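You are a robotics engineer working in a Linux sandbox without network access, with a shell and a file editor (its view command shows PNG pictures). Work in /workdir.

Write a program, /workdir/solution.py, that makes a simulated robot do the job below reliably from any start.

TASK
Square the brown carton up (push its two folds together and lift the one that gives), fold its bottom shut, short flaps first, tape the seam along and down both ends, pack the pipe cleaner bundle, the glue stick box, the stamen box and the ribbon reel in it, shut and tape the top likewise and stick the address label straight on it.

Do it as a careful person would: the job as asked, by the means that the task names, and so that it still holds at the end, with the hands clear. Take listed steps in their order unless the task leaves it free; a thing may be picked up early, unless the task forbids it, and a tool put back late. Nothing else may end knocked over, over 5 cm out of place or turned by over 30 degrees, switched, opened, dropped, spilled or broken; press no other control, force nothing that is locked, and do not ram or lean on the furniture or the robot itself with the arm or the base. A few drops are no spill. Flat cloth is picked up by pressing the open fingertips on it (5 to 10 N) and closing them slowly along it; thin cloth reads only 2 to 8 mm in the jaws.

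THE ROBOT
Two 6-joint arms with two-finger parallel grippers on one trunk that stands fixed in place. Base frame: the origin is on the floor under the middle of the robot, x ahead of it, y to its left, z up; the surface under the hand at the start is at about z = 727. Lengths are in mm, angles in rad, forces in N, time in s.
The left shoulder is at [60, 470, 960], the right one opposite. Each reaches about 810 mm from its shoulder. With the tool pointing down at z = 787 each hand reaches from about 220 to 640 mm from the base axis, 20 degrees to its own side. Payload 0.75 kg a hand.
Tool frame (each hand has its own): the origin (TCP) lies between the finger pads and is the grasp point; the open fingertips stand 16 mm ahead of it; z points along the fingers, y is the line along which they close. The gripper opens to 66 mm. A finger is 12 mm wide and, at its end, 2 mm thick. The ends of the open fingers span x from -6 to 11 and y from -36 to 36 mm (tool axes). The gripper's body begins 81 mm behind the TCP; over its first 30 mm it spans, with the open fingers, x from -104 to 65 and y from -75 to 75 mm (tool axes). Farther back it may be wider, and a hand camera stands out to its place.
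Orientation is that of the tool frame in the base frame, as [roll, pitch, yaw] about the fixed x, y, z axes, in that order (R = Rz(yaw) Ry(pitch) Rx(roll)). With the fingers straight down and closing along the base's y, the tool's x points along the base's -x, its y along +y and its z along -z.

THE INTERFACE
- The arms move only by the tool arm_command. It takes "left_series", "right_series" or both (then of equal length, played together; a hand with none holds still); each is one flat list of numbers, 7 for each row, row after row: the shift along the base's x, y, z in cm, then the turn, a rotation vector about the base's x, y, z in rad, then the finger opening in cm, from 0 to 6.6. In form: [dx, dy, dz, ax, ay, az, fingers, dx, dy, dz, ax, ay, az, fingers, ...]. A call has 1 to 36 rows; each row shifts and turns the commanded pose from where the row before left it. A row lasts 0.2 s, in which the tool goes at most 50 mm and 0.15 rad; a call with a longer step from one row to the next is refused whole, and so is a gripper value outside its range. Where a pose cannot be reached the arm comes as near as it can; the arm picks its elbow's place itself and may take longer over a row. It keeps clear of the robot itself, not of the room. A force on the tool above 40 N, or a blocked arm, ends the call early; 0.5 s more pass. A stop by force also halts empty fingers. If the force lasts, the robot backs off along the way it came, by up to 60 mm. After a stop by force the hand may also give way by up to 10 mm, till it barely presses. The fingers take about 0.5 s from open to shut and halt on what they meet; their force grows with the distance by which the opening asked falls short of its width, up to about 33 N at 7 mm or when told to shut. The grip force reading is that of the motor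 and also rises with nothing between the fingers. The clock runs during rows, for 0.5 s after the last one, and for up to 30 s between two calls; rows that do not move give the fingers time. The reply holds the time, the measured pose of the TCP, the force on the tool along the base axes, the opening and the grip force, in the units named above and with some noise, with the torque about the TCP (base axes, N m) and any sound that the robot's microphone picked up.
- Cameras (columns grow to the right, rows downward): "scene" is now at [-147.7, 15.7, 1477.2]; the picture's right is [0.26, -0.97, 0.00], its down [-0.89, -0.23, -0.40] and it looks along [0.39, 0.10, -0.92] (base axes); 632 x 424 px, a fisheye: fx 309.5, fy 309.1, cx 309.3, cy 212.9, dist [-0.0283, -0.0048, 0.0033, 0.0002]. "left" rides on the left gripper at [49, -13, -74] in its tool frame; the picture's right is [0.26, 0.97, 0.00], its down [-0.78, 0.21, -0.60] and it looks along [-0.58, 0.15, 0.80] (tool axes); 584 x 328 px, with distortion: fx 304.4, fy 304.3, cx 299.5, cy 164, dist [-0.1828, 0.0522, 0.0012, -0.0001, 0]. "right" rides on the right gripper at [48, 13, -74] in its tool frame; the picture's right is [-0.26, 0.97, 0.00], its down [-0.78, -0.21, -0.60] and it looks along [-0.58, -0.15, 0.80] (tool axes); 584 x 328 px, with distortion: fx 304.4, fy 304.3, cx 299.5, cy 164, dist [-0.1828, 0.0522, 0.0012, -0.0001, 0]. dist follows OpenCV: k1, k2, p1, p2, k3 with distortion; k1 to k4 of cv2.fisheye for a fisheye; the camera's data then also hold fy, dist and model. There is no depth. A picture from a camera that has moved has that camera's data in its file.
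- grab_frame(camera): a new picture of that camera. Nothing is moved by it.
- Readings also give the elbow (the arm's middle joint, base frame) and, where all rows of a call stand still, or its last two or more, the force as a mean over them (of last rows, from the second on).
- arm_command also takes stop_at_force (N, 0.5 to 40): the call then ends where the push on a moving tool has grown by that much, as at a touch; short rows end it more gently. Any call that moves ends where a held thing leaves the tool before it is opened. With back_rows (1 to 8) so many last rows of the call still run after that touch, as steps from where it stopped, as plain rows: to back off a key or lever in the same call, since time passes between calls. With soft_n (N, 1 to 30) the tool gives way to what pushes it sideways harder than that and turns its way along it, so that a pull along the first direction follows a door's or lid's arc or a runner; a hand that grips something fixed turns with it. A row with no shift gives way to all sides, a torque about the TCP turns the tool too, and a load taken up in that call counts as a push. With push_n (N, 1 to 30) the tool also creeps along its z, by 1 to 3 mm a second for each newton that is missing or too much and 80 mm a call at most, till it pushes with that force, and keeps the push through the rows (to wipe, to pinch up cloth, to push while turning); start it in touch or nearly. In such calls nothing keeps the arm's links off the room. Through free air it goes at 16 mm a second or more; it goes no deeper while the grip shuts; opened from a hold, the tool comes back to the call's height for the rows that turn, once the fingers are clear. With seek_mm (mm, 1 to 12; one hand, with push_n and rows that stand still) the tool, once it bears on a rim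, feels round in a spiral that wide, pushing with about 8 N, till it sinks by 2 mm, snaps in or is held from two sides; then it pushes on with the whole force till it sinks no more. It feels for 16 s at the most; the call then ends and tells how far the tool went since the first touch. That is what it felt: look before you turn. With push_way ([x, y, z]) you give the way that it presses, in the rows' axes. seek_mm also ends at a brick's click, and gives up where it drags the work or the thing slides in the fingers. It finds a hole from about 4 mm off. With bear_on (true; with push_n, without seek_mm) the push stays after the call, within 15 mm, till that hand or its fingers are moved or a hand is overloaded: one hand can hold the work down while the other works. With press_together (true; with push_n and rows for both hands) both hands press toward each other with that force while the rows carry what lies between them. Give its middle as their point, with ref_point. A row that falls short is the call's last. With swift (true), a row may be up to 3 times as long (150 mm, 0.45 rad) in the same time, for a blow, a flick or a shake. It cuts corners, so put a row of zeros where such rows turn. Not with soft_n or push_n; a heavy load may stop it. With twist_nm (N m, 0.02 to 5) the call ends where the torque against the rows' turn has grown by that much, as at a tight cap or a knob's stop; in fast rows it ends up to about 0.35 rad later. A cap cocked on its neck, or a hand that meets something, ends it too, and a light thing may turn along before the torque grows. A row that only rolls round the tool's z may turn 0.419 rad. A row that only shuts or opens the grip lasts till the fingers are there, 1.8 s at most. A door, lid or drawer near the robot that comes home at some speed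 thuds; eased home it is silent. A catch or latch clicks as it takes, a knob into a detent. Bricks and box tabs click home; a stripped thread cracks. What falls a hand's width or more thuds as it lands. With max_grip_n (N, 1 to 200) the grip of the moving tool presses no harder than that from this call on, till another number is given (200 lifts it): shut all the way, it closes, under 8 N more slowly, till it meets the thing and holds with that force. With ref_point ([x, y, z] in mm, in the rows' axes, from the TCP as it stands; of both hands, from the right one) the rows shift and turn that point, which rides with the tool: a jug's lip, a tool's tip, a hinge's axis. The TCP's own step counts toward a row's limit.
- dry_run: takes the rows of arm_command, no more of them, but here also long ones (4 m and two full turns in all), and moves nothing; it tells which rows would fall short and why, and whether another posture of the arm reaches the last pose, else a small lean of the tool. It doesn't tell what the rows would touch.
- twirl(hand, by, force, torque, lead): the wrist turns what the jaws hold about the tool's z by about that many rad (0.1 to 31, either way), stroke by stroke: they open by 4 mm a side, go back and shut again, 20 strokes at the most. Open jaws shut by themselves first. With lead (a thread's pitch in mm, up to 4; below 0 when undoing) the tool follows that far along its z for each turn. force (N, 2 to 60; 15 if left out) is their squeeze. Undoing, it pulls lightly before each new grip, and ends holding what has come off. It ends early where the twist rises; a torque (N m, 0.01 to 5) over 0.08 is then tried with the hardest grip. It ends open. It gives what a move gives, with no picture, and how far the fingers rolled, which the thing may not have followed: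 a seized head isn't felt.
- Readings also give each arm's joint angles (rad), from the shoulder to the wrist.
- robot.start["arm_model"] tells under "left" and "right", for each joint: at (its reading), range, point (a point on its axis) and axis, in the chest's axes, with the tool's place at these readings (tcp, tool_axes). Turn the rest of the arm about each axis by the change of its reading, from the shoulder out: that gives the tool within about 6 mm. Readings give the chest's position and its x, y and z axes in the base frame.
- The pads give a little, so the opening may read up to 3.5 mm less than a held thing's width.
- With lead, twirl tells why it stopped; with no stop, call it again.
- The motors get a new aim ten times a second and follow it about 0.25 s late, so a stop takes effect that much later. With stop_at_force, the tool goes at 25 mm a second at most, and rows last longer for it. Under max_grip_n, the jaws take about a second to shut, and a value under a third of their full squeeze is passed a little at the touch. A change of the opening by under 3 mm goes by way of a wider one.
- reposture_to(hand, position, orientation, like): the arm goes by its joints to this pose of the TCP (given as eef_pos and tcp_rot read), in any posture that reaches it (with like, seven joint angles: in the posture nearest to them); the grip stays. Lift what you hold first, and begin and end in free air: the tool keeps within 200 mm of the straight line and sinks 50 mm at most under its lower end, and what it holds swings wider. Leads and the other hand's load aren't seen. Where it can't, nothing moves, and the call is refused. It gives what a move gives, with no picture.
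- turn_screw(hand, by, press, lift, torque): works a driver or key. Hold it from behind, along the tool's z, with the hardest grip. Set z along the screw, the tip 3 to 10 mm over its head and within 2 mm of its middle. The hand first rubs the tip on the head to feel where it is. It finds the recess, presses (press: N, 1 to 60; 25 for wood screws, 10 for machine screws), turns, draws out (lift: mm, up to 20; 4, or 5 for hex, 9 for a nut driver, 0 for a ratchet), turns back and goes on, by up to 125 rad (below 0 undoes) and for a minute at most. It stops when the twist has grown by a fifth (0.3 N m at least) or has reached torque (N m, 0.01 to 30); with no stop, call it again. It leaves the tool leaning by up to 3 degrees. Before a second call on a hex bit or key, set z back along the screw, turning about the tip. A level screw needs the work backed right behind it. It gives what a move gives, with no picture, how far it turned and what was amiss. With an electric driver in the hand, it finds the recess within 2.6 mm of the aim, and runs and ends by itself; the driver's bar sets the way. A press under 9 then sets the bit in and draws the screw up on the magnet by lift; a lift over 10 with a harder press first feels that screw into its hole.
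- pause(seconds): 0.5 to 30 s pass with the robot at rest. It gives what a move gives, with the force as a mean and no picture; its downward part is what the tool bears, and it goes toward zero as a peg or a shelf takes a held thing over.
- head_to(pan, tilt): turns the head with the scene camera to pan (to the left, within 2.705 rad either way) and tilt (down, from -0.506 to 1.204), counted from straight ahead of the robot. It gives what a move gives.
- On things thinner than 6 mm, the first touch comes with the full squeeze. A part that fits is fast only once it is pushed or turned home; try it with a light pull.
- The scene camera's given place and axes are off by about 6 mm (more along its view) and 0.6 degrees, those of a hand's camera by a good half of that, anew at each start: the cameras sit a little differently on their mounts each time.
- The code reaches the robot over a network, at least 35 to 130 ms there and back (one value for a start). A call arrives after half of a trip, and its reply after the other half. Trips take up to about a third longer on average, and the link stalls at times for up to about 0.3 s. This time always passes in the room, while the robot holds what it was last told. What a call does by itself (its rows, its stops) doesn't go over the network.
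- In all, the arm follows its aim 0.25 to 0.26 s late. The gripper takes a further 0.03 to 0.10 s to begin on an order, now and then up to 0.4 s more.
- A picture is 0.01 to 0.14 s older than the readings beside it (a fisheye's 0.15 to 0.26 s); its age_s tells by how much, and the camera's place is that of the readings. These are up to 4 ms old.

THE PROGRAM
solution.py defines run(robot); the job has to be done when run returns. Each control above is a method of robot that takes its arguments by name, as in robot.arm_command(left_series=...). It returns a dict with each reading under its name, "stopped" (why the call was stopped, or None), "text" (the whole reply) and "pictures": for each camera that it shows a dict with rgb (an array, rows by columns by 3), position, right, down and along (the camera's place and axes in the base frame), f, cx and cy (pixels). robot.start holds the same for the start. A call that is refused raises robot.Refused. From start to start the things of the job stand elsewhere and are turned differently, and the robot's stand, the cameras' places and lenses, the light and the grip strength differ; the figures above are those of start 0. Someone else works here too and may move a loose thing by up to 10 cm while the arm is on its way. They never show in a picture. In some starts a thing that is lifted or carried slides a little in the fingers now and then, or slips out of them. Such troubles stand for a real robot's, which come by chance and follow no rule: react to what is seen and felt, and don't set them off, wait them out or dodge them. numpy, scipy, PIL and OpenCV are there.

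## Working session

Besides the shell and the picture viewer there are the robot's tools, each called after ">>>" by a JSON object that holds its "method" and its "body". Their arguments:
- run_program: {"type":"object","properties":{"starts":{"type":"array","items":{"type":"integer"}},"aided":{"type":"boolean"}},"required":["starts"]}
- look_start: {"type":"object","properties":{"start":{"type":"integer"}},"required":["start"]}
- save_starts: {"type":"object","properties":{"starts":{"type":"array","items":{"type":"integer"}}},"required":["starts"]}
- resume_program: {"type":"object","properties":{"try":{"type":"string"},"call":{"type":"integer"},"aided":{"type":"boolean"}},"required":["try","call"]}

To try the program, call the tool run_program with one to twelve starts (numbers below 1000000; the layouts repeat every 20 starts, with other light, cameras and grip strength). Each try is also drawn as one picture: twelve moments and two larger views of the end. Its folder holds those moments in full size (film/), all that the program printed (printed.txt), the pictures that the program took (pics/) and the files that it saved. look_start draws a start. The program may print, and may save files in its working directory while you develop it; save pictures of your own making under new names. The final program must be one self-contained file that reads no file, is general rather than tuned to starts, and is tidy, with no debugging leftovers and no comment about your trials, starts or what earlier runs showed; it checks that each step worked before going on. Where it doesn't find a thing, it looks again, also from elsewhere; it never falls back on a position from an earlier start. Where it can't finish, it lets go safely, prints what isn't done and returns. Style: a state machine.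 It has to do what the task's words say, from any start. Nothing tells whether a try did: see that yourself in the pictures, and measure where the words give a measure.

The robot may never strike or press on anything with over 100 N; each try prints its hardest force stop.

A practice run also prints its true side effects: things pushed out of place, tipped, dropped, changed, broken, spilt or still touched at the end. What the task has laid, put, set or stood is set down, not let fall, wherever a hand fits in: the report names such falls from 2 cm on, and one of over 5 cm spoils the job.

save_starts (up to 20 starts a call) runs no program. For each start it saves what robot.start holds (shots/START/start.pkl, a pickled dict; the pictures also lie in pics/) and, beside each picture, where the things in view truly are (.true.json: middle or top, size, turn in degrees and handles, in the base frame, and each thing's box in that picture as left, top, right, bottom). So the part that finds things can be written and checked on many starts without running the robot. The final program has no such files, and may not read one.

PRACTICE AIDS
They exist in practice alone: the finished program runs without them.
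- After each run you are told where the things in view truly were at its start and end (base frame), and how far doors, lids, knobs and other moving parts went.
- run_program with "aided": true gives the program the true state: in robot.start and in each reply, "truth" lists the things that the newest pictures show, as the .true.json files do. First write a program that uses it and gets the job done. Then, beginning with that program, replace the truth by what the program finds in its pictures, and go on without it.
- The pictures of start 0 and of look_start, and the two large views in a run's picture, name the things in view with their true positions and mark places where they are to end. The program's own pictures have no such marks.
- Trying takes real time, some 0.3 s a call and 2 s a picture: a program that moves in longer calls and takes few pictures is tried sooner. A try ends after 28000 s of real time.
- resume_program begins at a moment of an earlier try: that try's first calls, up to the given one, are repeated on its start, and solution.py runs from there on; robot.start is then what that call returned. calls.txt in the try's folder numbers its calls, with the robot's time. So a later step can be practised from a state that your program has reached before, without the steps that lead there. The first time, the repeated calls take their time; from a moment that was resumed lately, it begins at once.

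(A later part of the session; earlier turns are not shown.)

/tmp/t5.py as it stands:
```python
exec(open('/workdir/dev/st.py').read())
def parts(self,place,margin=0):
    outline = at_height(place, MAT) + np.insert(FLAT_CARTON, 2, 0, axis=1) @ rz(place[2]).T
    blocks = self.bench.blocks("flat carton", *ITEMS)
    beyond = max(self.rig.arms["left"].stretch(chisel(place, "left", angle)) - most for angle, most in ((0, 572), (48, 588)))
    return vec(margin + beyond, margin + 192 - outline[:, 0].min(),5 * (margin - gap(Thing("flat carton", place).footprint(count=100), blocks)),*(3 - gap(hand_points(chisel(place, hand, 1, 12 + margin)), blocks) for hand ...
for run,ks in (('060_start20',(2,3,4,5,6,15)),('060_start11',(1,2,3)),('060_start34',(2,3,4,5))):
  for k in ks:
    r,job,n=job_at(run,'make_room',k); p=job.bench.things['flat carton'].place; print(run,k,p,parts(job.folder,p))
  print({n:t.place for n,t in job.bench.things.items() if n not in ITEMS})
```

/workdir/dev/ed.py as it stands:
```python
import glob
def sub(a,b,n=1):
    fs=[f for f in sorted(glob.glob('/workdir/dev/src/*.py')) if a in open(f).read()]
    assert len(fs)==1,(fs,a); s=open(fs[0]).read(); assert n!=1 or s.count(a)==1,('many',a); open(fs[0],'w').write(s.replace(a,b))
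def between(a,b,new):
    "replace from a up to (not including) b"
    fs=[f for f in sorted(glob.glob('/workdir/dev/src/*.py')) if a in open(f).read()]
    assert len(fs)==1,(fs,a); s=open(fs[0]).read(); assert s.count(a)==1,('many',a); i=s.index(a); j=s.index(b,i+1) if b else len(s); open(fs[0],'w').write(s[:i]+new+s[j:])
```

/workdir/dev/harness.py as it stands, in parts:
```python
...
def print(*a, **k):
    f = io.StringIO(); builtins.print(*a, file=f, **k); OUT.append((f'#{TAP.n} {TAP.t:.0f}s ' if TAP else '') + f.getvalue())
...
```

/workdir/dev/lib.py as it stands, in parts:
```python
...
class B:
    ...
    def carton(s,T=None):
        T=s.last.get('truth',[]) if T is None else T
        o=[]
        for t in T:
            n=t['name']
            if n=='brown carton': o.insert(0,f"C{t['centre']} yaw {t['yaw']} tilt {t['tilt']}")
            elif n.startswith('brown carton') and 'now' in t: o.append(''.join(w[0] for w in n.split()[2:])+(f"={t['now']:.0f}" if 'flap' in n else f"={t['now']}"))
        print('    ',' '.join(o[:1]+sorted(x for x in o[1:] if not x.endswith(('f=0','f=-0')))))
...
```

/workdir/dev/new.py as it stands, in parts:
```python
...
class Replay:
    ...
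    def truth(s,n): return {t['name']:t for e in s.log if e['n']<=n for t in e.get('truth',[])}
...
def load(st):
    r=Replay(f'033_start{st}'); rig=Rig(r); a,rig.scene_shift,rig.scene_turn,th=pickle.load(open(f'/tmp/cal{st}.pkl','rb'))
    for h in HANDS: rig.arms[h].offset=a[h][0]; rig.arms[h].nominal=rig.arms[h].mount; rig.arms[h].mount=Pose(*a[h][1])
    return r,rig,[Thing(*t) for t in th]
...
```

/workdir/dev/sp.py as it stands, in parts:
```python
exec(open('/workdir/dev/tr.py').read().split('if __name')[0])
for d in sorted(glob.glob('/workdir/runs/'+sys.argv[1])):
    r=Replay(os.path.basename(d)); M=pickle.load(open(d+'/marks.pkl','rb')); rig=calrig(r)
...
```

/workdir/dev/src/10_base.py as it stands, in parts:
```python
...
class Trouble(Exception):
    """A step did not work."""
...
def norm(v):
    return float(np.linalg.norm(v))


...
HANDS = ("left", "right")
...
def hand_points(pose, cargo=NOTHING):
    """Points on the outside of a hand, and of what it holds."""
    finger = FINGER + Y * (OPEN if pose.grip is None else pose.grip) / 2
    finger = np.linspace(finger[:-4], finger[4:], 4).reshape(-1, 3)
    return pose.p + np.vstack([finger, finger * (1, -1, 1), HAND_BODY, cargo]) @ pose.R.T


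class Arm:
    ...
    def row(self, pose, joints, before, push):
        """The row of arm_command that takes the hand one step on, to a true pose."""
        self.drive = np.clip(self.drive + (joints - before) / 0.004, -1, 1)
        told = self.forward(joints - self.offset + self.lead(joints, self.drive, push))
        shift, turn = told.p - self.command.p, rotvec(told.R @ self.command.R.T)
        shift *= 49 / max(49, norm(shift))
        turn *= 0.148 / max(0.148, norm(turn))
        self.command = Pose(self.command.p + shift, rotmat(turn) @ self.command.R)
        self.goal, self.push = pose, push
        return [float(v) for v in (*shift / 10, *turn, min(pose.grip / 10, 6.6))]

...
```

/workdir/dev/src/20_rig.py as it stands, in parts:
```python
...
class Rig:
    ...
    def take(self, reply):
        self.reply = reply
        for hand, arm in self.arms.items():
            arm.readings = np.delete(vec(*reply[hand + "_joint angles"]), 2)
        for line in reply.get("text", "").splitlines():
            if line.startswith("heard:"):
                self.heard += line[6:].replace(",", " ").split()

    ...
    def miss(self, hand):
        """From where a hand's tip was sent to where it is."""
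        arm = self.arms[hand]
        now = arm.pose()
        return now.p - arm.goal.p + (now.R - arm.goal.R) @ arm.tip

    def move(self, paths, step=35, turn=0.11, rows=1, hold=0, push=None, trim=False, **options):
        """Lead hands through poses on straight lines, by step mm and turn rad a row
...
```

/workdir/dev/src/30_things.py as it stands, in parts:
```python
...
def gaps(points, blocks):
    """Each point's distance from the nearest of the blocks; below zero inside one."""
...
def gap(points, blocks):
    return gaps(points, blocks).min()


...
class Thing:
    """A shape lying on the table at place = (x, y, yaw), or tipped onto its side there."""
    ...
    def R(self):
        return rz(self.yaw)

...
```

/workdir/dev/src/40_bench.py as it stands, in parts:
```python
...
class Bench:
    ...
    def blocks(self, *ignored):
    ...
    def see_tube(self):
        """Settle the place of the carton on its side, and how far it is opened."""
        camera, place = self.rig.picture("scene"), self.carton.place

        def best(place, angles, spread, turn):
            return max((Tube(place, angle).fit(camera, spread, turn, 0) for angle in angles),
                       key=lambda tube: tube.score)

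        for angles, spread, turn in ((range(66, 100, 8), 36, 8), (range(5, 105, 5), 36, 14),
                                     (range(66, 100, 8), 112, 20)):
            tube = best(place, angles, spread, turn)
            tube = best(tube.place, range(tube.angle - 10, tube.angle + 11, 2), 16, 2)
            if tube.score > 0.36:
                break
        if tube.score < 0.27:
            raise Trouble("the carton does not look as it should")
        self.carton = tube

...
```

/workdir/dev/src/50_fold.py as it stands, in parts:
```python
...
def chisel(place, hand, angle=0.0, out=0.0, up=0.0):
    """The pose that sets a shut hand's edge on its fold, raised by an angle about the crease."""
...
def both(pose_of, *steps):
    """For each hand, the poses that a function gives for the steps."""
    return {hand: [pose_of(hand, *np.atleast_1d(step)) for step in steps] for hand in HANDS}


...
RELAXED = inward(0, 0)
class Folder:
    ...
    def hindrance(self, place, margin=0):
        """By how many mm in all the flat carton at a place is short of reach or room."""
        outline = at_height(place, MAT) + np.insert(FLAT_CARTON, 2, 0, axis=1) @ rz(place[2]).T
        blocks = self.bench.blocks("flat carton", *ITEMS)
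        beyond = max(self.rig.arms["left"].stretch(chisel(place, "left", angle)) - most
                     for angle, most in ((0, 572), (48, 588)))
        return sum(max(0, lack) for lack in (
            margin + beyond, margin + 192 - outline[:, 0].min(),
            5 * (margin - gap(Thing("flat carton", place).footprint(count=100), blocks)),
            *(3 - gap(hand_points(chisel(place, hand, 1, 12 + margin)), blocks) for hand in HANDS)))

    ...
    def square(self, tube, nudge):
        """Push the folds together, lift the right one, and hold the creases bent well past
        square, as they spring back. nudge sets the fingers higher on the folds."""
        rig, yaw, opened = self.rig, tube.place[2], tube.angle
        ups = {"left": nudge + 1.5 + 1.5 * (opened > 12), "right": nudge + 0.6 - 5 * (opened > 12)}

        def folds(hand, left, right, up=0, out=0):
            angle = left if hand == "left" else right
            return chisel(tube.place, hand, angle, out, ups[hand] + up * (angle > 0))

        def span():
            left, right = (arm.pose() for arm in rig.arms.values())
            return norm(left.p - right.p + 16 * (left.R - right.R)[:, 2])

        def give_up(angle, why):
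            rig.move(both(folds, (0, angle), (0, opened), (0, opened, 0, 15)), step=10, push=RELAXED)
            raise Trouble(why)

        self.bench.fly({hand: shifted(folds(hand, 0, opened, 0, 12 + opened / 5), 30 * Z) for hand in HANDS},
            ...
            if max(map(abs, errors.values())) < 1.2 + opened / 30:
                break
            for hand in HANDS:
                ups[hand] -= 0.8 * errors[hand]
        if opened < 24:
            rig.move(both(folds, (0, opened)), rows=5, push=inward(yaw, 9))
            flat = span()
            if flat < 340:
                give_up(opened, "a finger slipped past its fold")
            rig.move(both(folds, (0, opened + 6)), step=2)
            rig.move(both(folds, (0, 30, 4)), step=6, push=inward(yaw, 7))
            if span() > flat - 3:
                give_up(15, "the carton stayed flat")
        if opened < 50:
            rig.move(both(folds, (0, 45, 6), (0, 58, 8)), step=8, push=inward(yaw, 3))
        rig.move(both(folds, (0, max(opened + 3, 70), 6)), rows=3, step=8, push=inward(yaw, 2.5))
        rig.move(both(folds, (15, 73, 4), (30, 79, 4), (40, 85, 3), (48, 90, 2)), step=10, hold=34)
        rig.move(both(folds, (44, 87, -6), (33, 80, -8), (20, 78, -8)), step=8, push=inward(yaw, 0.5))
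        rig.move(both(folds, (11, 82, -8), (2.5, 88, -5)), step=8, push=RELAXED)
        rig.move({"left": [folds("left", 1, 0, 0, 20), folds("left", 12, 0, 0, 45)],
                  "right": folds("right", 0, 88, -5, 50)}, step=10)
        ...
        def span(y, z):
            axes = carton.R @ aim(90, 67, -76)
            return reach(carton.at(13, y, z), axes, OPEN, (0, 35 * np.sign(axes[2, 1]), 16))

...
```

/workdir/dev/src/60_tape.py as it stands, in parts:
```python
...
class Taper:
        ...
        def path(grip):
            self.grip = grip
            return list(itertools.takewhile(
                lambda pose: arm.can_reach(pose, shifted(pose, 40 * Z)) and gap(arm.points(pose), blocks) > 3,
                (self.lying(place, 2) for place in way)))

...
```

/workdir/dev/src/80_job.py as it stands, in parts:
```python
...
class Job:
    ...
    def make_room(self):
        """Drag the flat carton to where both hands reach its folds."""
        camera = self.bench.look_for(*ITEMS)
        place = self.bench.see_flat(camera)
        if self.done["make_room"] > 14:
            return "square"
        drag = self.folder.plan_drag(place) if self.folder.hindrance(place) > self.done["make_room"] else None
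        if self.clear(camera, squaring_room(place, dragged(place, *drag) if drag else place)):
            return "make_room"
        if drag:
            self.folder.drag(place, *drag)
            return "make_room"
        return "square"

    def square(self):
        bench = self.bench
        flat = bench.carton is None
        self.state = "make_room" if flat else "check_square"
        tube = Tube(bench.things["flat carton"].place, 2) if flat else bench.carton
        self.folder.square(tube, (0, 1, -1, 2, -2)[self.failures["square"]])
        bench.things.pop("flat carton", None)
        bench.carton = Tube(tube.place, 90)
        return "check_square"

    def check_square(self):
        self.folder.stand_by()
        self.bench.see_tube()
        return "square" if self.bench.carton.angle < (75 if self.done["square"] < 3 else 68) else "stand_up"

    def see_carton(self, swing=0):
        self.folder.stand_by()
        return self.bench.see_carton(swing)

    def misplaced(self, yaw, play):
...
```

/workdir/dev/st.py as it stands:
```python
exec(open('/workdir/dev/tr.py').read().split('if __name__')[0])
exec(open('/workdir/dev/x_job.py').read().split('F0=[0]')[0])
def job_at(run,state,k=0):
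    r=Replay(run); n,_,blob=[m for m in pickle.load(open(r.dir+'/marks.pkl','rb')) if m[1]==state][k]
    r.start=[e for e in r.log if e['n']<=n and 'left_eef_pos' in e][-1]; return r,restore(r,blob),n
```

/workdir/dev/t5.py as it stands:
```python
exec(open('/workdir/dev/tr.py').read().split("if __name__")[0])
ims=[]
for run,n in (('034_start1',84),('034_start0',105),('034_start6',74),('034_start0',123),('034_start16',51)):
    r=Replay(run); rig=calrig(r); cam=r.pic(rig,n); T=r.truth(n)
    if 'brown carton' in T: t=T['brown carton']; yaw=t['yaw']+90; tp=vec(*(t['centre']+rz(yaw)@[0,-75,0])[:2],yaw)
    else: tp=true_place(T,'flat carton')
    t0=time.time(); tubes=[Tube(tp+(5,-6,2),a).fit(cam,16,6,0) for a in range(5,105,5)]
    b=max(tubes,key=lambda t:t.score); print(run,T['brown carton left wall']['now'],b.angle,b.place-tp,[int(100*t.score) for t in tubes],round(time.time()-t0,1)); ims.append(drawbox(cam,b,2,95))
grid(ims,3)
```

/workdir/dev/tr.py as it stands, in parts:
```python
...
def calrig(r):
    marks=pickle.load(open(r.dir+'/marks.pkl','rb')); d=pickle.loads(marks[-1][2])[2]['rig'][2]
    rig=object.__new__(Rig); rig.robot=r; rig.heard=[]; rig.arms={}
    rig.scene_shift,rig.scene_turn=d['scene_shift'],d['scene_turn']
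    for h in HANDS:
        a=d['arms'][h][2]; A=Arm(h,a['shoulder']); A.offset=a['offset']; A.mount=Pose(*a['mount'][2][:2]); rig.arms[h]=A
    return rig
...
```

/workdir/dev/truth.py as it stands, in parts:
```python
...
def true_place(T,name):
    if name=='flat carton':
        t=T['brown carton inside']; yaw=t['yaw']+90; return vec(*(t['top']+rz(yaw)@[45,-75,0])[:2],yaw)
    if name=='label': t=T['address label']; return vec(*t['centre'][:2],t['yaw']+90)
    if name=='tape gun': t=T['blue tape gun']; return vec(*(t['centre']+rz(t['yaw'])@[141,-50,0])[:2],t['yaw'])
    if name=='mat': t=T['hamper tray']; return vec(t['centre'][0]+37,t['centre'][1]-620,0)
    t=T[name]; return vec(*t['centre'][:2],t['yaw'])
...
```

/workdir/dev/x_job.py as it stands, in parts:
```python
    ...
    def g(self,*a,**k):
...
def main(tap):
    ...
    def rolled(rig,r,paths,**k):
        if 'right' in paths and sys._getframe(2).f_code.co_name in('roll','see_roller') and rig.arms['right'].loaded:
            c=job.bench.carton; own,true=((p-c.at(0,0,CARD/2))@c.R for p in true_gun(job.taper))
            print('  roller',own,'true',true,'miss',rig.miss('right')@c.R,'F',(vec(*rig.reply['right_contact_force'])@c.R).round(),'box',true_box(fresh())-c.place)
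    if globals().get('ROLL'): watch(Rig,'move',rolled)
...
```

```bash
cd /workdir; cd dev; python3 tr.py 061_start22 97 101 | cut -c1-150;  python3 tr.py 061_start22 111 114 | cut -c1-150; python3 tr.py 061_start22 139 160 | cut -c1-150
```

```text
 97  254 L[414.1  2.1 788.2] F[-4 3 1] w0 R[324.7 -374.4 766. ] F[2 0 2] w0 C[ 389 -111  729] y-14 t0 lw=2
 98  254 L[412.6 -3.4 767.2] F[-7 6 10] w0 R[322.8 -374.5 764.6] F[-1 0 1] w0 C[ 389 -111  729] y-14 t0 lw=2
 99  256 L[410.3 -3.7 738.2] F[-14 13 18] w0 R[324.1 -373.7 735.6] F[-2 -1 3] w0 C[ 389 -111  729] y-14 t0 lw=2
100  258 L[413.  -4.6 738.8] F[-5 5 9] w0 R[327.2 -364.9 735. ] F[1 1 -1] w0 C[ 389 -111  729] y-14 t0 lw=2
101  259 L[412.9 -5. 739. ] F[-3 4 5] w0 R[327.2 -364.9 735. ] F[2 0 -1] w0 C[ 389 -111  729] y-14 t0 lw=2
111  287 L[415.3  4.3 788.1] F[-4 4 2] w0 R[325. -374.3 767.3] F[1 0 1] w0 C[ 389 -111  729] y-14 t0 lw=2
112  288 L[412.5 -1.9 767.1] F[-6 5 6] w0 R[323.3 -374.2 766.4] F[0 0 2] w0 C[ 389 -111  729] y-14 t0 lw=2
113  290 L[409.4 -4.4 738.6] F[-12 12 15] w0 R[323.2 -372.6 735.9] F[-2 -1 2] w0 C[ 389 -111  729] y-14 t0 lw=2
114  291 L[413.2 -4.6 738.4] F[-4 6 9] w0 R[326. -364.1 736. ] F[0 0 -1] w0 C[ 389 -111  729] y-14 t0 lw=2
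139  352 L[415.9  3.5 788.5] F[-4 3 2] w0 R[324.6 -376.  768.1] F[1 -1 1] w0 C[ 389 -111  729] y-14 t0 lw=2
140  353 L[417.5  1.3 765.1] F[-2 2 1] w0 R[324.5 -375.6 767.8] F[1 0 2] w0 C[ 389 -111  729] y-14 t0 lw=2
141  354 L[415.9  1.4 732.4] F[-4 3 2] w0 R[322.7 -374.1 737.1] F[-3 0 3] w0 C[ 389 -111  729] y-14 t0 lw=2
142  356 L[414.1 -7.9 733.3] F[-4 4 3] w0 R[326.2 -364.5 737.8] F[-2 -1 3] w0 C[ 389 -113  729] y-14 t0 lw=2
143  357 L[414.6 -8.5 733.9] F[1 18 5] w0 R[326.6 -361.6 737.4] F[-6 -14  2] w0 C[ 389 -113  729] y-14 t0 lw=2
144  360 L[365.9 -44.3 735.8] F[-2 3 1] w0 R[320.3 -341.7 755.8] F[0 -1 -3] w0 C[ 363 -135  729] y-2 t0 lw=2
145  362 L[377. -38.7 736.7] F[0 1 1] w0 R[326.8 -331.  811.4] F[0 0 -3] w0 C[ 363 -135  729] y-2 t0 lw=2
146  365 L[392.8 -28.1 736.3] F[-2 2 2] w0 R[341.7 -289.3 867.8] F[0 -1 -3] w0 C[ 363 -135  729] y-2 t0 lw=2
147  367 L[400.6 -22.1 736.1] F[-1 2 3] w0 R[349.3 -262.3 880. ] F[-4 -1 0] w0 C[ 363 -135  729] y-2 t0 lw=2
148  374 L[381.5 -86.4 890.1] F[-1 1 -2] w0 R[361.8 -212.5 885.7] F[-2 -2 0] w0 C[ 363 -135  729] y-2 t0 lw=2
149  378 L[381.7 -86.7 890.7] F[-1 1 -2] w0 R[362.6 -212.  885.8] F[-2 -2 1] w0 C[ 363 -135  729] y-2 t0 lw=2
150  382 L[409.3 -23.3 796.8] F[-1 0 1] w0 R[356.3 -246.8 870.3] F[4 1 -3] w0 C[ 363 -135  729] y-2 t0 lw=2
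151  384 L[414.3 -8.4 736.9] F[-4 3 2] w0 R[362.8 -223.6 876.9] F[-4 -3 0] w0 C[ 363 -135  729] y-2 t0 lw=2
152  387 L[421.  30.2 772.6] F[4 -4 -3] w0 R[349.4 -270.6 876.3] F[4 2 -3] w0 C[ 363 -135  729] y-2 t0 lw=2
153  389 L[422.1 30.5 859.2] F[0 -2 -3] w0 R[349.4 -270.6 876.3] F[4 1 -1] w0 C[ 363 -135  729] y-2 t0 lw=2
154  392 L[352.6 125.8 986.3] F[4 -3 0] w66 R[351.9 -351.9 988. ] F[-3 1 -1] w66 C[ 363 -135  729] y-2 t0 lw=2
156  406 L[364.4 -16.9 763.6] F[-2 2 1] w0 R[358. -406.5 765.4] F[-3 0 2] w0 C[ 363 -135  729] y-2 t0 lw=2
157  408 L[365. -18.8 733.7] F[-3 4 2] w0 R[357.3 -404.7 734.1] F[-2 0 2] w0 C[ 363 -135  729] y-2 t0 lw=2
158  409 L[365.6 -27.9 733. ] F[-3 4 2] w0 R[359. -395.1 734. ] F[1 -1 2] w0 C[ 363 -136  729] y-2 t0 lw=2
159  410 L[330.3 -55.6 738.5] F[-2 3 1] w0 R[350.6 -370.4 736.7] F[0 -1 0] w0 C[ 363 -114  729] y-3 t0 lw=2
160  412 L[365.7 -17.1 735.2] F[2 -4 -2] w0 R[356.8 -407.9 734.7] F[-1 0 1] w0 C[363 -92 729] y-15 t1 lw=2
```

```bash
cd /workdir/dev; cat tr.py | head -30; cat > /tmp/t6.py <<'E'
exec(open('/tmp/t5.py').read().split('for run')[0])
r,job,n=job_at('061_start22','square',0); p=job.bench.things['flat carton'].place; print(p,parts(job.folder,p), job.bench.things['label'].place, true_place(r.truth(n),'label'))
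pose=chisel(p,'left',1,12); P=hand_points(pose); g=gaps(P,job.bench.things['label'].blocks()); print(g.min(), (P[g.argmin()]-pose.p)@pose.R, P[g.argmin()])
E
python3 /tmp/t6.py
```

```text
import sys
exec(open('/workdir/dev/new.py').read())
def calrig(r):
    marks=pickle.load(open(r.dir+'/marks.pkl','rb')); d=pickle.loads(marks[-1][2])[2]['rig'][2]
    rig=object.__new__(Rig); rig.robot=r; rig.heard=[]; rig.arms={}
    rig.scene_shift,rig.scene_turn=d['scene_shift'],d['scene_turn']
    for h in HANDS:
        a=d['arms'][h][2]; A=Arm(h,a['shoulder']); A.offset=a['offset']; A.mount=Pose(*a['mount'][2][:2]); rig.arms[h]=A
    return rig
if __name__=='__main__':
    r=Replay(sys.argv[1]); rig=calrig(r)
    for e in r.log:
        if int(sys.argv[2])<=e['n']<=int(sys.argv[3]) and 'left_eef_pos' in e and e['call']!='grab_frame':
            rig.take(e); T={t['name']:t for t in e.get('truth',[])}
            s=f"{e['n']:3d} {e['t']:4.0f}"
            for h in HANDS:
                P=rig.arms[h].pose(); s+=f" {h[0].upper()}{(P.p+16*P.R[:,2]).round(1)} F{np.round(e[h+'_contact_force']).astype(int)} w{e[h+'_grip_width']:.0f}".replace('  ',' ').replace('[ ','[')
            for n,t in T.items():
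                if n=='brown carton' or n=='brown carton inside' and 'brown carton' not in T: s+=f" C{np.round(t.get('centre',t.get('top'))).astype(int)} y{t['yaw']+90:.0f} t{t.get('tilt',0):.0f}"
                if n.startswith('brown carton') and 'now' in t and ('flap' in n and abs(t['now'])>2 or 'left wall' in n or 'right wall' in n and 'brown carton left wall' not in T): s+=' '+''.join(w[0] for w in n.split()[2:])+f"={t['now']:.0f}"
            print(s)
[ 370.1 -185.7  -13.8] [ -68.   -13.5 -132.8    3.   -57.9] [474.5  71.9  10.9] [478.  71.  11.]
-0.044458742611482194 [-26.  45. -80.] [439.8  94.1 787. ]
```

```bash
cd /workdir/dev; cat > sq.py <<'E'
exec(open('/workdir/dev/tr.py').read().split('if __name__')[0])
rows=[]
for d in sorted(sum((glob.glob('/workdir/runs/'+g) for g in sys.argv[1:]),[])):
    try: r=Replay(os.path.basename(d)); rig=calrig(r); marks=pickle.load(open(d+'/marks.pkl','rb'))
    except Exception as e: continue
    for (n0,s,_),(n1,_,_) in zip(marks,marks[1:]):
        if s!='square': continue
        E=[e for e in r.log if n0<e['n']<=n1 and e['call']=='arm_command']; tips=[]
        for e in E:
            rig.take(e); tips.append([(lambda P:P.p+16*P.R[:,2])(rig.arms[h].pose()) for h in HANDS])
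        tips=np.array(tips); lw=[max([t['now'] for t in e.get('truth',[]) if t['name'] in('brown carton left wall','brown carton right wall')] or [-1]) for e in E]
        if not len(E) or max(lw[:3])>20: continue
        low=[i for i in range(len(E)) if tips[i,0,2]<741 and tips[i,1,2]<742]
        push=[i for i in low if E[i]['right_contact_force'][1]<-9 or norm(tips[i,0]-tips[i,1])<335]
        if not push: continue
        i=push[0]; moved=max(norm((tips[k,0]-tips[i-1,0])[:2]) for k in range(i,min(i+3,len(E))))
        rows.append((round(tips[i-1,0,2],1),round(tips[i,0,2],1),round(tips[i,1,2],1),'SLIP' if moved>25 else 'flat' if max(lw)<40 else 'ok',os.path.basename(d).replace('_start','/'),i))
for row in sorted(rows): print(*row,end=' | ')
E
python3 sq.py '04[2-9]_*' '05*' '06*'; grep -n "def hand_points" -B22 -A12 src/10_base.py
```

```text
729.6 730.0 737.6 ok 060/20 10 | 729.7 729.5 738.4 ok 052/7 8 | 729.8 729.1 735.5 ok 061/39 4 | 729.8 730.2 736.1 ok 061/25 4 | 729.8 730.6 735.6 ok 061/38 4 | 730.1 730.9 736.7 ok 058/1 4 | 730.2 729.4 735.9 ok 052/2 4 | 730.2 730.0 735.5 ok 054/2 4 | 730.3 730.0 734.7 ok 060/29 4 | 730.3 730.0 738.3 ok 043/7 8 | 730.3 730.8 735.7 ok 043/16 4 | 730.3 730.8 737.3 ok 058/7 10 | 730.3 730.9 735.0 ok 054/11 6 | 730.4 729.8 737.1 ok 061/37 6 | 730.4 730.3 737.3 ok 061/30 8 | 730.4 730.5 734.1 ok 060/35 4 | 730.4 730.7 736.0 ok 054/14 4 | 730.4 731.2 735.2 ok 058/18 10 | 730.5 729.3 735.0 ok 060/34 6 | 730.5 729.9 735.3 ok 058/2 4 | 730.5 729.9 735.8 ok 061/24 6 | 730.5 730.4 734.6 ok 052/5 6 | 730.5 731.0 734.7 ok 054/15 8 | 730.5 731.7 735.3 ok 052/1 8 | 730.6 730.5 735.8 ok 060/30 4 | 730.6 730.7 735.0 ok 054/4 6 | 730.6 731.0 734.0 ok 058/11 4 | 730.6 731.3 735.1 ok 058/6 4 | 730.7 731.3 735.4 ok 058/15 4 | 730.8 729.5 739.2 ok 060/38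 10 | 730.8 730.1 736.0 ok 061/27 6 | 730.8 730.5 735.5 ok 043/3 4 | 730.8 731.5 735.6 ok 043/9 4 | 730.8 731.7 734.7 ok 054/0 4 | 730.9 731.7 736.5 ok 060/26 4 | 730.9 737.8 734.0 SLIP 061/33 6 | 731.0 730.4 736.1 ok 060/1 4 | 731.0 730.7 736.2 ok 058/3 4 | 731.0 731.6 734.7 ok 054/8 4 | 731.1 731.5 735.7 ok 052/13 6 | 731.2 731.0 735.5 SLIP 061/33 6 | 731.2 731.0 736.0 ok 061/36 4 | 731.2 731.0 736.5 ok 058/0 4 | 731.2 732.0 735.2 ok 042/16 6 | 731.3 728.8 735.8 ok 060/23 4 | 731.3 730.6 735.9 flat 060/34 8 | 731.3 731.2 737.6 ok 054/10 10 | 731.3 731.3 735.5 ok 060/37 8 | 731.3 731.5 735.2 ok 052/4 6 | 731.5 730.9 736.0 ok 060/11 6 | 731.5 737.4 738.7 SLIP 060/34 4 | 731.6 730.2 737.2 ok 043/12 6 | 731.6 731.4 734.9 ok 058/9 6 | 731.6 731.4 737.9 ok 054/7 10 | 731.7 731.3 736.5 ok 054/6 10 | 731.8 731.5 736.7 ok 061/31 8 | 731.8 732.0 734.8 ok 043/5 4 | 731.9 730.5 736.7 ok 054/3 6 | 731.9 730.6 736.6 ok 058/12 6 | 731.9 731.7 735.6 ok 052/19 4 | 732.0 729.8 737.1 ok 061/32 8 | 732.0 730.9 736.5 ok 060/28 6 | 732.0 731.7 735.9 ok 054/1 6 | 733.0 738.5 736.7 SLIP 061/22 3 | 733.3 733.9 737.4 SLIP 061/22 4 | 120-
121-HANDS = ("left", "right")
122-SIDE = {"left": 1, "right": -1}
123-OPEN = 66
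124-UPPER_ARM, FOREARM, HAND, CRANK = 305.94, 300.0, 199.8, 11.247
125-LONGEST = 593                    # from shoulder to wrist, with the elbow still bent enough
126-JOINT_RANGE = np.array([[-3.054, 3.054], [-1.815, 1.262], [0.035, 3.106],
127-                        [-3.054, 3.054], [-1.833, 2.199], [-3.054, 3.054]])
128-JOINT_STIFFNESS = vec(43, 265, 227, 78, 37, 10.4) * 1000
129-JOINT_FRICTION = vec(2.5, 3.7, 6, 3, 4.3, 2.7) / 1000
130-FRICTION_PER_SAG = vec(0, 0.52, 0.2, 0.2, 0, 0.3)
131-SAG_PER_LEVER = np.array([[0, 0, 0, 0], [11.6, 13, 0.6, 0], [0, 6, 2, 0],
132-                          [0, 0, 8, 0], [0, 0, 6.5, 0], [0, 0, 0, -3]]) / 1000
133-HAND_BODY = np.vstack([lattice((-26, 23), range(-75, 76, 30), (-80, -105)),
134-                       lattice((65,), (-22, 22), (-72, -110)),
135-                       lattice((-101,), (-21, 21), (-96,)), lattice((-111,), (-21, 21), (-117, -135)),
136-                       lattice((-25, 25), (-28, 28), (-200,))])
137-FINGER = np.vstack([lattice((-5, 11), (-1, 4), (17,)), lattice((-10, 20), (1, 17), (-20,)),
138-                    lattice((-15, 29), (3, 27), (-50,)), lattice((-5, 29), (4, 28), (-75,))])
139-NOTHING = np.zeros((0, 3))
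140-
141-
142:def hand_points(pose, cargo=NOTHING):
143-    """Points on the outside of a hand, and of what it holds."""
144-    finger = FINGER + Y * (OPEN if pose.grip is None else pose.grip) / 2
145-    finger = np.linspace(finger[:-4], finger[4:], 4).reshape(-1, 3)
146-    return pose.p + np.vstack([finger, finger * (1, -1, 1), HAND_BODY, cargo]) @ pose.R.T
147-
148-
149-class Arm:
150-    """One arm's kinematics and calibration, and what it was last told."""
151-
152-    def __init__(self, name, shoulder):
153-        side = SIDE[name]
154-        self.name = name
```

```bash
cd /workdir/dev; cat > /tmp/e.py <<'E'
exec(open('/workdir/dev/ed.py').read())
sub('''ups = {"left": nudge + 1.5 + 1.5 * (opened > 12),''','''ups = {"left": nudge + 0.2 + 2.8 * (opened > 12),''')
sub('''        def give_up(angle, why):
            rig.move(both(folds, (0, angle), (0, opened), (0, opened, 0, 15)), step=10, push=RELAXED)
            raise Trouble(why)
''','''        def give_up(left, right, why):
            rig.move(both(folds, (left, right), (left, opened), (left, opened, 0, 15)), step=10, push=RELAXED)
            raise Trouble(why)
''')
sub('''give_up(opened, "a finger slipped past its fold")''','''give_up(3, opened, "a finger slipped past its fold")''')
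sub('''            if span() > flat - 3:
                give_up(15, "the carton stayed flat")''','''            if norm(rig.miss("left")) > 30:
                give_up(3, 15, "a finger slipped past its fold")
            if span() > flat - 3:
                give_up(0, 15, "the carton stayed flat")''')
sub('''(0, 1, -1, 2, -2)[self.failures["square"]]''','''(0, -1, 1, -1.5, 0)[self.failures["square"]]''')
sub('''            *(3 - gap(hand_points(chisel(place, hand, 1, 12 + margin)), blocks) for hand in HANDS)))''',
'''            *(room - gap(hand_points(chisel(place, hand, 1, 12 + margin)), blocks)
              for hand, room in zip(HANDS, (12, 0)))))''')
sub('''> self.done["make_room"] else''','''> self.done["make_room"] // 3 else''')
sub('''                                     (range(66, 100, 8), 112, 20)):''','''                                     ((10, 40, 66, 78, 90), 112, 20)):''')
sub('''        self.bench.see_tube()
        return "square" if self.bench.carton.angle < (75 if self.done["square"] < 3 else 68) else "stand_up"
''','''        self.bench.see_tube()
        tube = self.bench.carton
        if tube.angle < 8:
            self.bench.things["flat carton"], self.bench.carton = Thing("flat carton", tube.place), None
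            return "make_room"
        return "square" if tube.angle < (75 if self.done["square"] < 3 else 68) else "stand_up"
''')
E
python3 /tmp/e.py; ./pr 061_start32 190 | sed -n '/turn_over ->/,/fold_short/p' | cut -c1-150| grep -v " fit "; python3 tr.py 061_start36 496 503 | cut -c1-120;  ./pr 061_start36 400 | grep TEXT
```

```text
#221 509s == turn_over -> spread_flaps bbf=90 fbf=90 lbf=90 lw=88 rbf=90 rw=88
#229 525s == spread_flaps -> spread_flaps bbf=90 btf=-48 fbf=90 ftf=-49 lbf=90 lw=88 rbf=90 rw=88
#231 528s == spread_flaps -> pack btf=-48 ftf=-49 lbf=90 lw=88 rbf=90 rw=88
#233 535s   spot pipe cleaner bundle True 1 [9.2 1.6 0.2] 0.97
#233 535s   spot glue stick box True 1 [ 8.3  1.4 -0.4] 0.96
#233 535s   spot stamen box True 1 [ 7.6  0.9 -0.2] 0.95
#233 535s   spot ribbon reel True 1 [8.7 3.2 0. ] 0.96
#237 544s   spot pipe cleaner bundle True 1 [7.3 3.3 0.1] 0.72
#240 549s   pick pipe cleaner bundle right [367.6  16.8 753.4] 36.0
#248 561s   put [ 325.4 -244.4  766.6]
#249 564s == pack -> check_packed bbf=90 btf=-48 fbf=90 ftf=-48 lbf=90 lw=88 rbf=90 rw=88
#251 568s   packed ['pipe cleaner bundle'] ('pipe', array([-14.4, -54.5,  20. ]), 0, 0)
#251 568s == check_packed -> pack btf=-48 fbf=90 ftf=-48 lbf=90 lw=88 rw=88
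#253 573s   spot glue stick box True 1 [ 8.3  1.7 -1.3] 0.96
#253 573s   spot stamen box True 1 [ 7.6  1.  -0.2] 0.95
#253 573s   spot ribbon reel True 1 [10.8  5.8  0. ] 0.88
#256 578s   spot glue stick box True 1 [ 8.7 -0.3  0.1] 0.78
#259 583s   pick glue stick box left [329.3 140.7 746. ] 33.2
#264 589s   put [325. 115. 746.]
#265 590s == pack -> pack bbf=90 fbf=90 lbf=90 lw=88
#267 594s   spot glue stick box True 1 [7.9 1.6 0.5] 0.94
#267 594s   spot stamen box True 1 [8.2 1.2 0.4] 0.96
#267 594s   spot ribbon reel True 1 [9.6 5.  0. ] 0.85
#271 603s   spot glue stick box True 1 [ 5.1  1.5 -0.4] 0.72
#274 608s   pick glue stick box right [321.8 111.  749.9] 34.6
#282 621s   put [ 352.2 -150.2  760. ]
#283 623s == pack -> check_packed bbf=90 btf=-48 fbf=90 ftf=-48 lbf=90 lw=88 rbf=90
#285 627s   packed ['glue stick box'] ('pipe', array([ -6.8, -50.4,  20. ]), 0, 0) ('glue', array([-10. ,  54.1,  16. ]), 0, 0)
#285 627s == check_packed -> pack bbf=90 btf=-48 ftf=-48 lbf=90 lw=88 rw=88
#287 632s   spot stamen box True 1 [7.7 1.1 0.1] 0.95
#287 632s   spot ribbon reel True 1 [17.4  5.3  0. ] 0.59
#290 638s   spot stamen box True 1 [8.6 0.5 0.3] 1.0
#293 643s   pick stamen box left [434.7 112.1 756. ] 46.5
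#298 648s   put [400.  70. 756.]
#299 650s == pack -> pack bbf=90 btf=-48 fbf=90 ftf=-48 lbf=90 lw=88
#301 654s   spot stamen box True 1 [ 8.   2.5 -0.1] 0.96
#301 654s   spot ribbon reel True 1 [19.1  3.6  0. ] 0.57
#305 662s   spot stamen box True 1 [6.4 2.6 0.3] 0.86
#308 667s   pick stamen box right [393.4  67.3 756.5] 48.6
#316 681s   put [ 327.2 -195.9  767.4]
#317 684s == pack -> check_packed bbf=90 btf=-48 fbf=90 ftf=-48 lbf=90 lw=88 rbf=90 rw=88
#320 694s   packed ['stamen box'] ('pipe', array([ -6.4, -56. ,  20. ]), 2, 0) ('glue', array([-10.8,  53.5,  16. ]), 0, 0) ('stam', array([-42.2,  -2
#320 694s == check_packed -> pack bbf=90 btf=-48 ftf=-48 lbf=90 lw=88 rw=88
#322 699s   spot ribbon reel True 1 [8.9 2.9 0. ] 0.88
#323 699s == pack -> None btf=-48 rbf=90 rw=88
#323 699s pack: cannot get any item within the right hand's reach
#330 707s   spot ribbon reel True 1 [9.1 4.3 0. ] 0.91
#331 707s == pack -> None btf=-48 rbf=90 rw=88
#331 707s pack: cannot get any item within the right hand's reach
#338 716s   spot ribbon reel False 1
#341 722s   spot ribbon reel True 3 [8.5 3.1 0. ] 0.9
#342 722s == pack -> None ftf=-48 lbf=90 lw=88 rw=88
#342 722s pack: cannot get any item within the right hand's reach
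#349 736s   spot ribbon reel True 1 [10.   5.3  0. ] 0.89
#352 746s   spot ribbon reel True 1 [6.4 1.9 0. ] 0.89
#355 750s   pick ribbon reel left [555.7  27.3 752.7] 48.3
#360 756s   put [432.6  25.  752.7]
#361 758s == pack -> pack btf=-48 fbf=90 ftf=-48 lbf=90 lw=88 rbf=90
#363 763s   spot ribbon reel True 1 [7.7 2.7 0. ] 0.95
#367 770s   spot ribbon reel True 1 [7.4 2.3 0. ] 0.69
#370 775s   pick ribbon reel right [444.6  23.3 754.9] 48.6
#378 788s   put [ 386.6 -196.8  760.4]
#379 790s == pack -> check_packed btf=-48 fbf=90 ftf=-48 lbf=90 lw=88 rbf=90 rw=88
#381 794s   packed ['ribbon reel'] ('pipe', array([ -6., -61.,  20.]), -1, 0) ('glue', array([-9.5, 54.5, 16. ]), 0, 0) ('stam', array([-42.2,  -1.5, 
#381 794s == check_packed -> fold_short_flaps bbf=90 btf=-48 fbf=90 ftf=-48 lbf=90 lw=88 rw=88
496 1125 L[284.6 -22.4 900.8] F[1 0 -3] w10 R[393.3 -156.8 848. ] F[0 0 1] w0 C[ 408 -103  779] y44 t90 ftf=90 rtf=90 bt
497 1126 L[284.7 -22.5 901.8] F[1 -2 -2] w10 R[393.2 -156.7 837.6] F[-3 -4 15] w0 C[ 408 -102  779] y45 t90 ftf=90 rtf=9
498 1128 L[284.7 -22.5 901.8] F[1 -1 -2] w10 R[393.5 -156.8 851.2] F[0 0 -2] w0 C[ 408 -103  779] y45 t90 ftf=90 rtf=90 
499 1130 L[316. 147.8 935.2] F[3 -3 -2] w66 R[316.1 -260.  916.5] F[5 1 -2] w66 C[ 408 -103  779] y45 t90 btf=90 rtf=90 
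500 1132 L[316. 147.7 936. ] F[2 -1 -2] w66 R[315.2 -260.3 916.4] F[4 2 -2] w66 C[ 408 -103  779] y45 t90 btf=90 rtf=90 
501 1133 L[315.9 148. 935.7] F[1 -1 -1] w66 R[315.1 -260.3 917. ] F[3 2 -1] w66 C[ 408 -103  779] y45 t90 btf=90 rtf=90 
502 1136 L[289.4 181.4 969.9] F[2 -4 -1] w66 R[314.5 -260.5 916.5] F[3 1 -1] w66 C[ 408 -103  779] y45 t90 btf=90 rtf=90
503 1138 L[289.2 181.6 970.3] F[2 -2 -1] w66 R[314.5 -260.5 916.5] F[2 1 -2] w66 C[ 408 -103  779] y45 t90 btf=90 rtf=90
#144 351s   TEXT ['heard: rip'] 
#146 353s   TEXT ['heard: rip'] 
#149 360s   TEXT ['heard: rip'] 
#150 363s   TEXT ['heard: rip, rip'] 
#156 376s   TEXT ['heard: rip, rip'] 
#157 380s   TEXT ['heard: rip, rip'] 
#158 382s   TEXT ['heard: rip'] 
#163 390s   TEXT ['heard: rip'] 
#166 394s   TEXT ['heard: rip'] 
#168 396s   TEXT ['heard: rip'] 
#169 400s   TEXT ['heard: snap'] 
#415 950s   TEXT ['heard: rip'] 
#417 953s   TEXT ['heard: rip'] 
#420 960s   TEXT ['heard: rip'] 
#421 963s   TEXT ['heard: rip, rip'] 
#427 976s   TEXT ['heard: rip, rip'] 
#428 980s   TEXT ['heard: rip, rip, rip'] 
#434 990s   TEXT ['heard: rip'] 
#437 994s   TEXT ['heard: rip'] 
#439 996s   TEXT ['heard: rip'] 
#440 1000s   TEXT ['heard: snap, rip, snap'] 
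```

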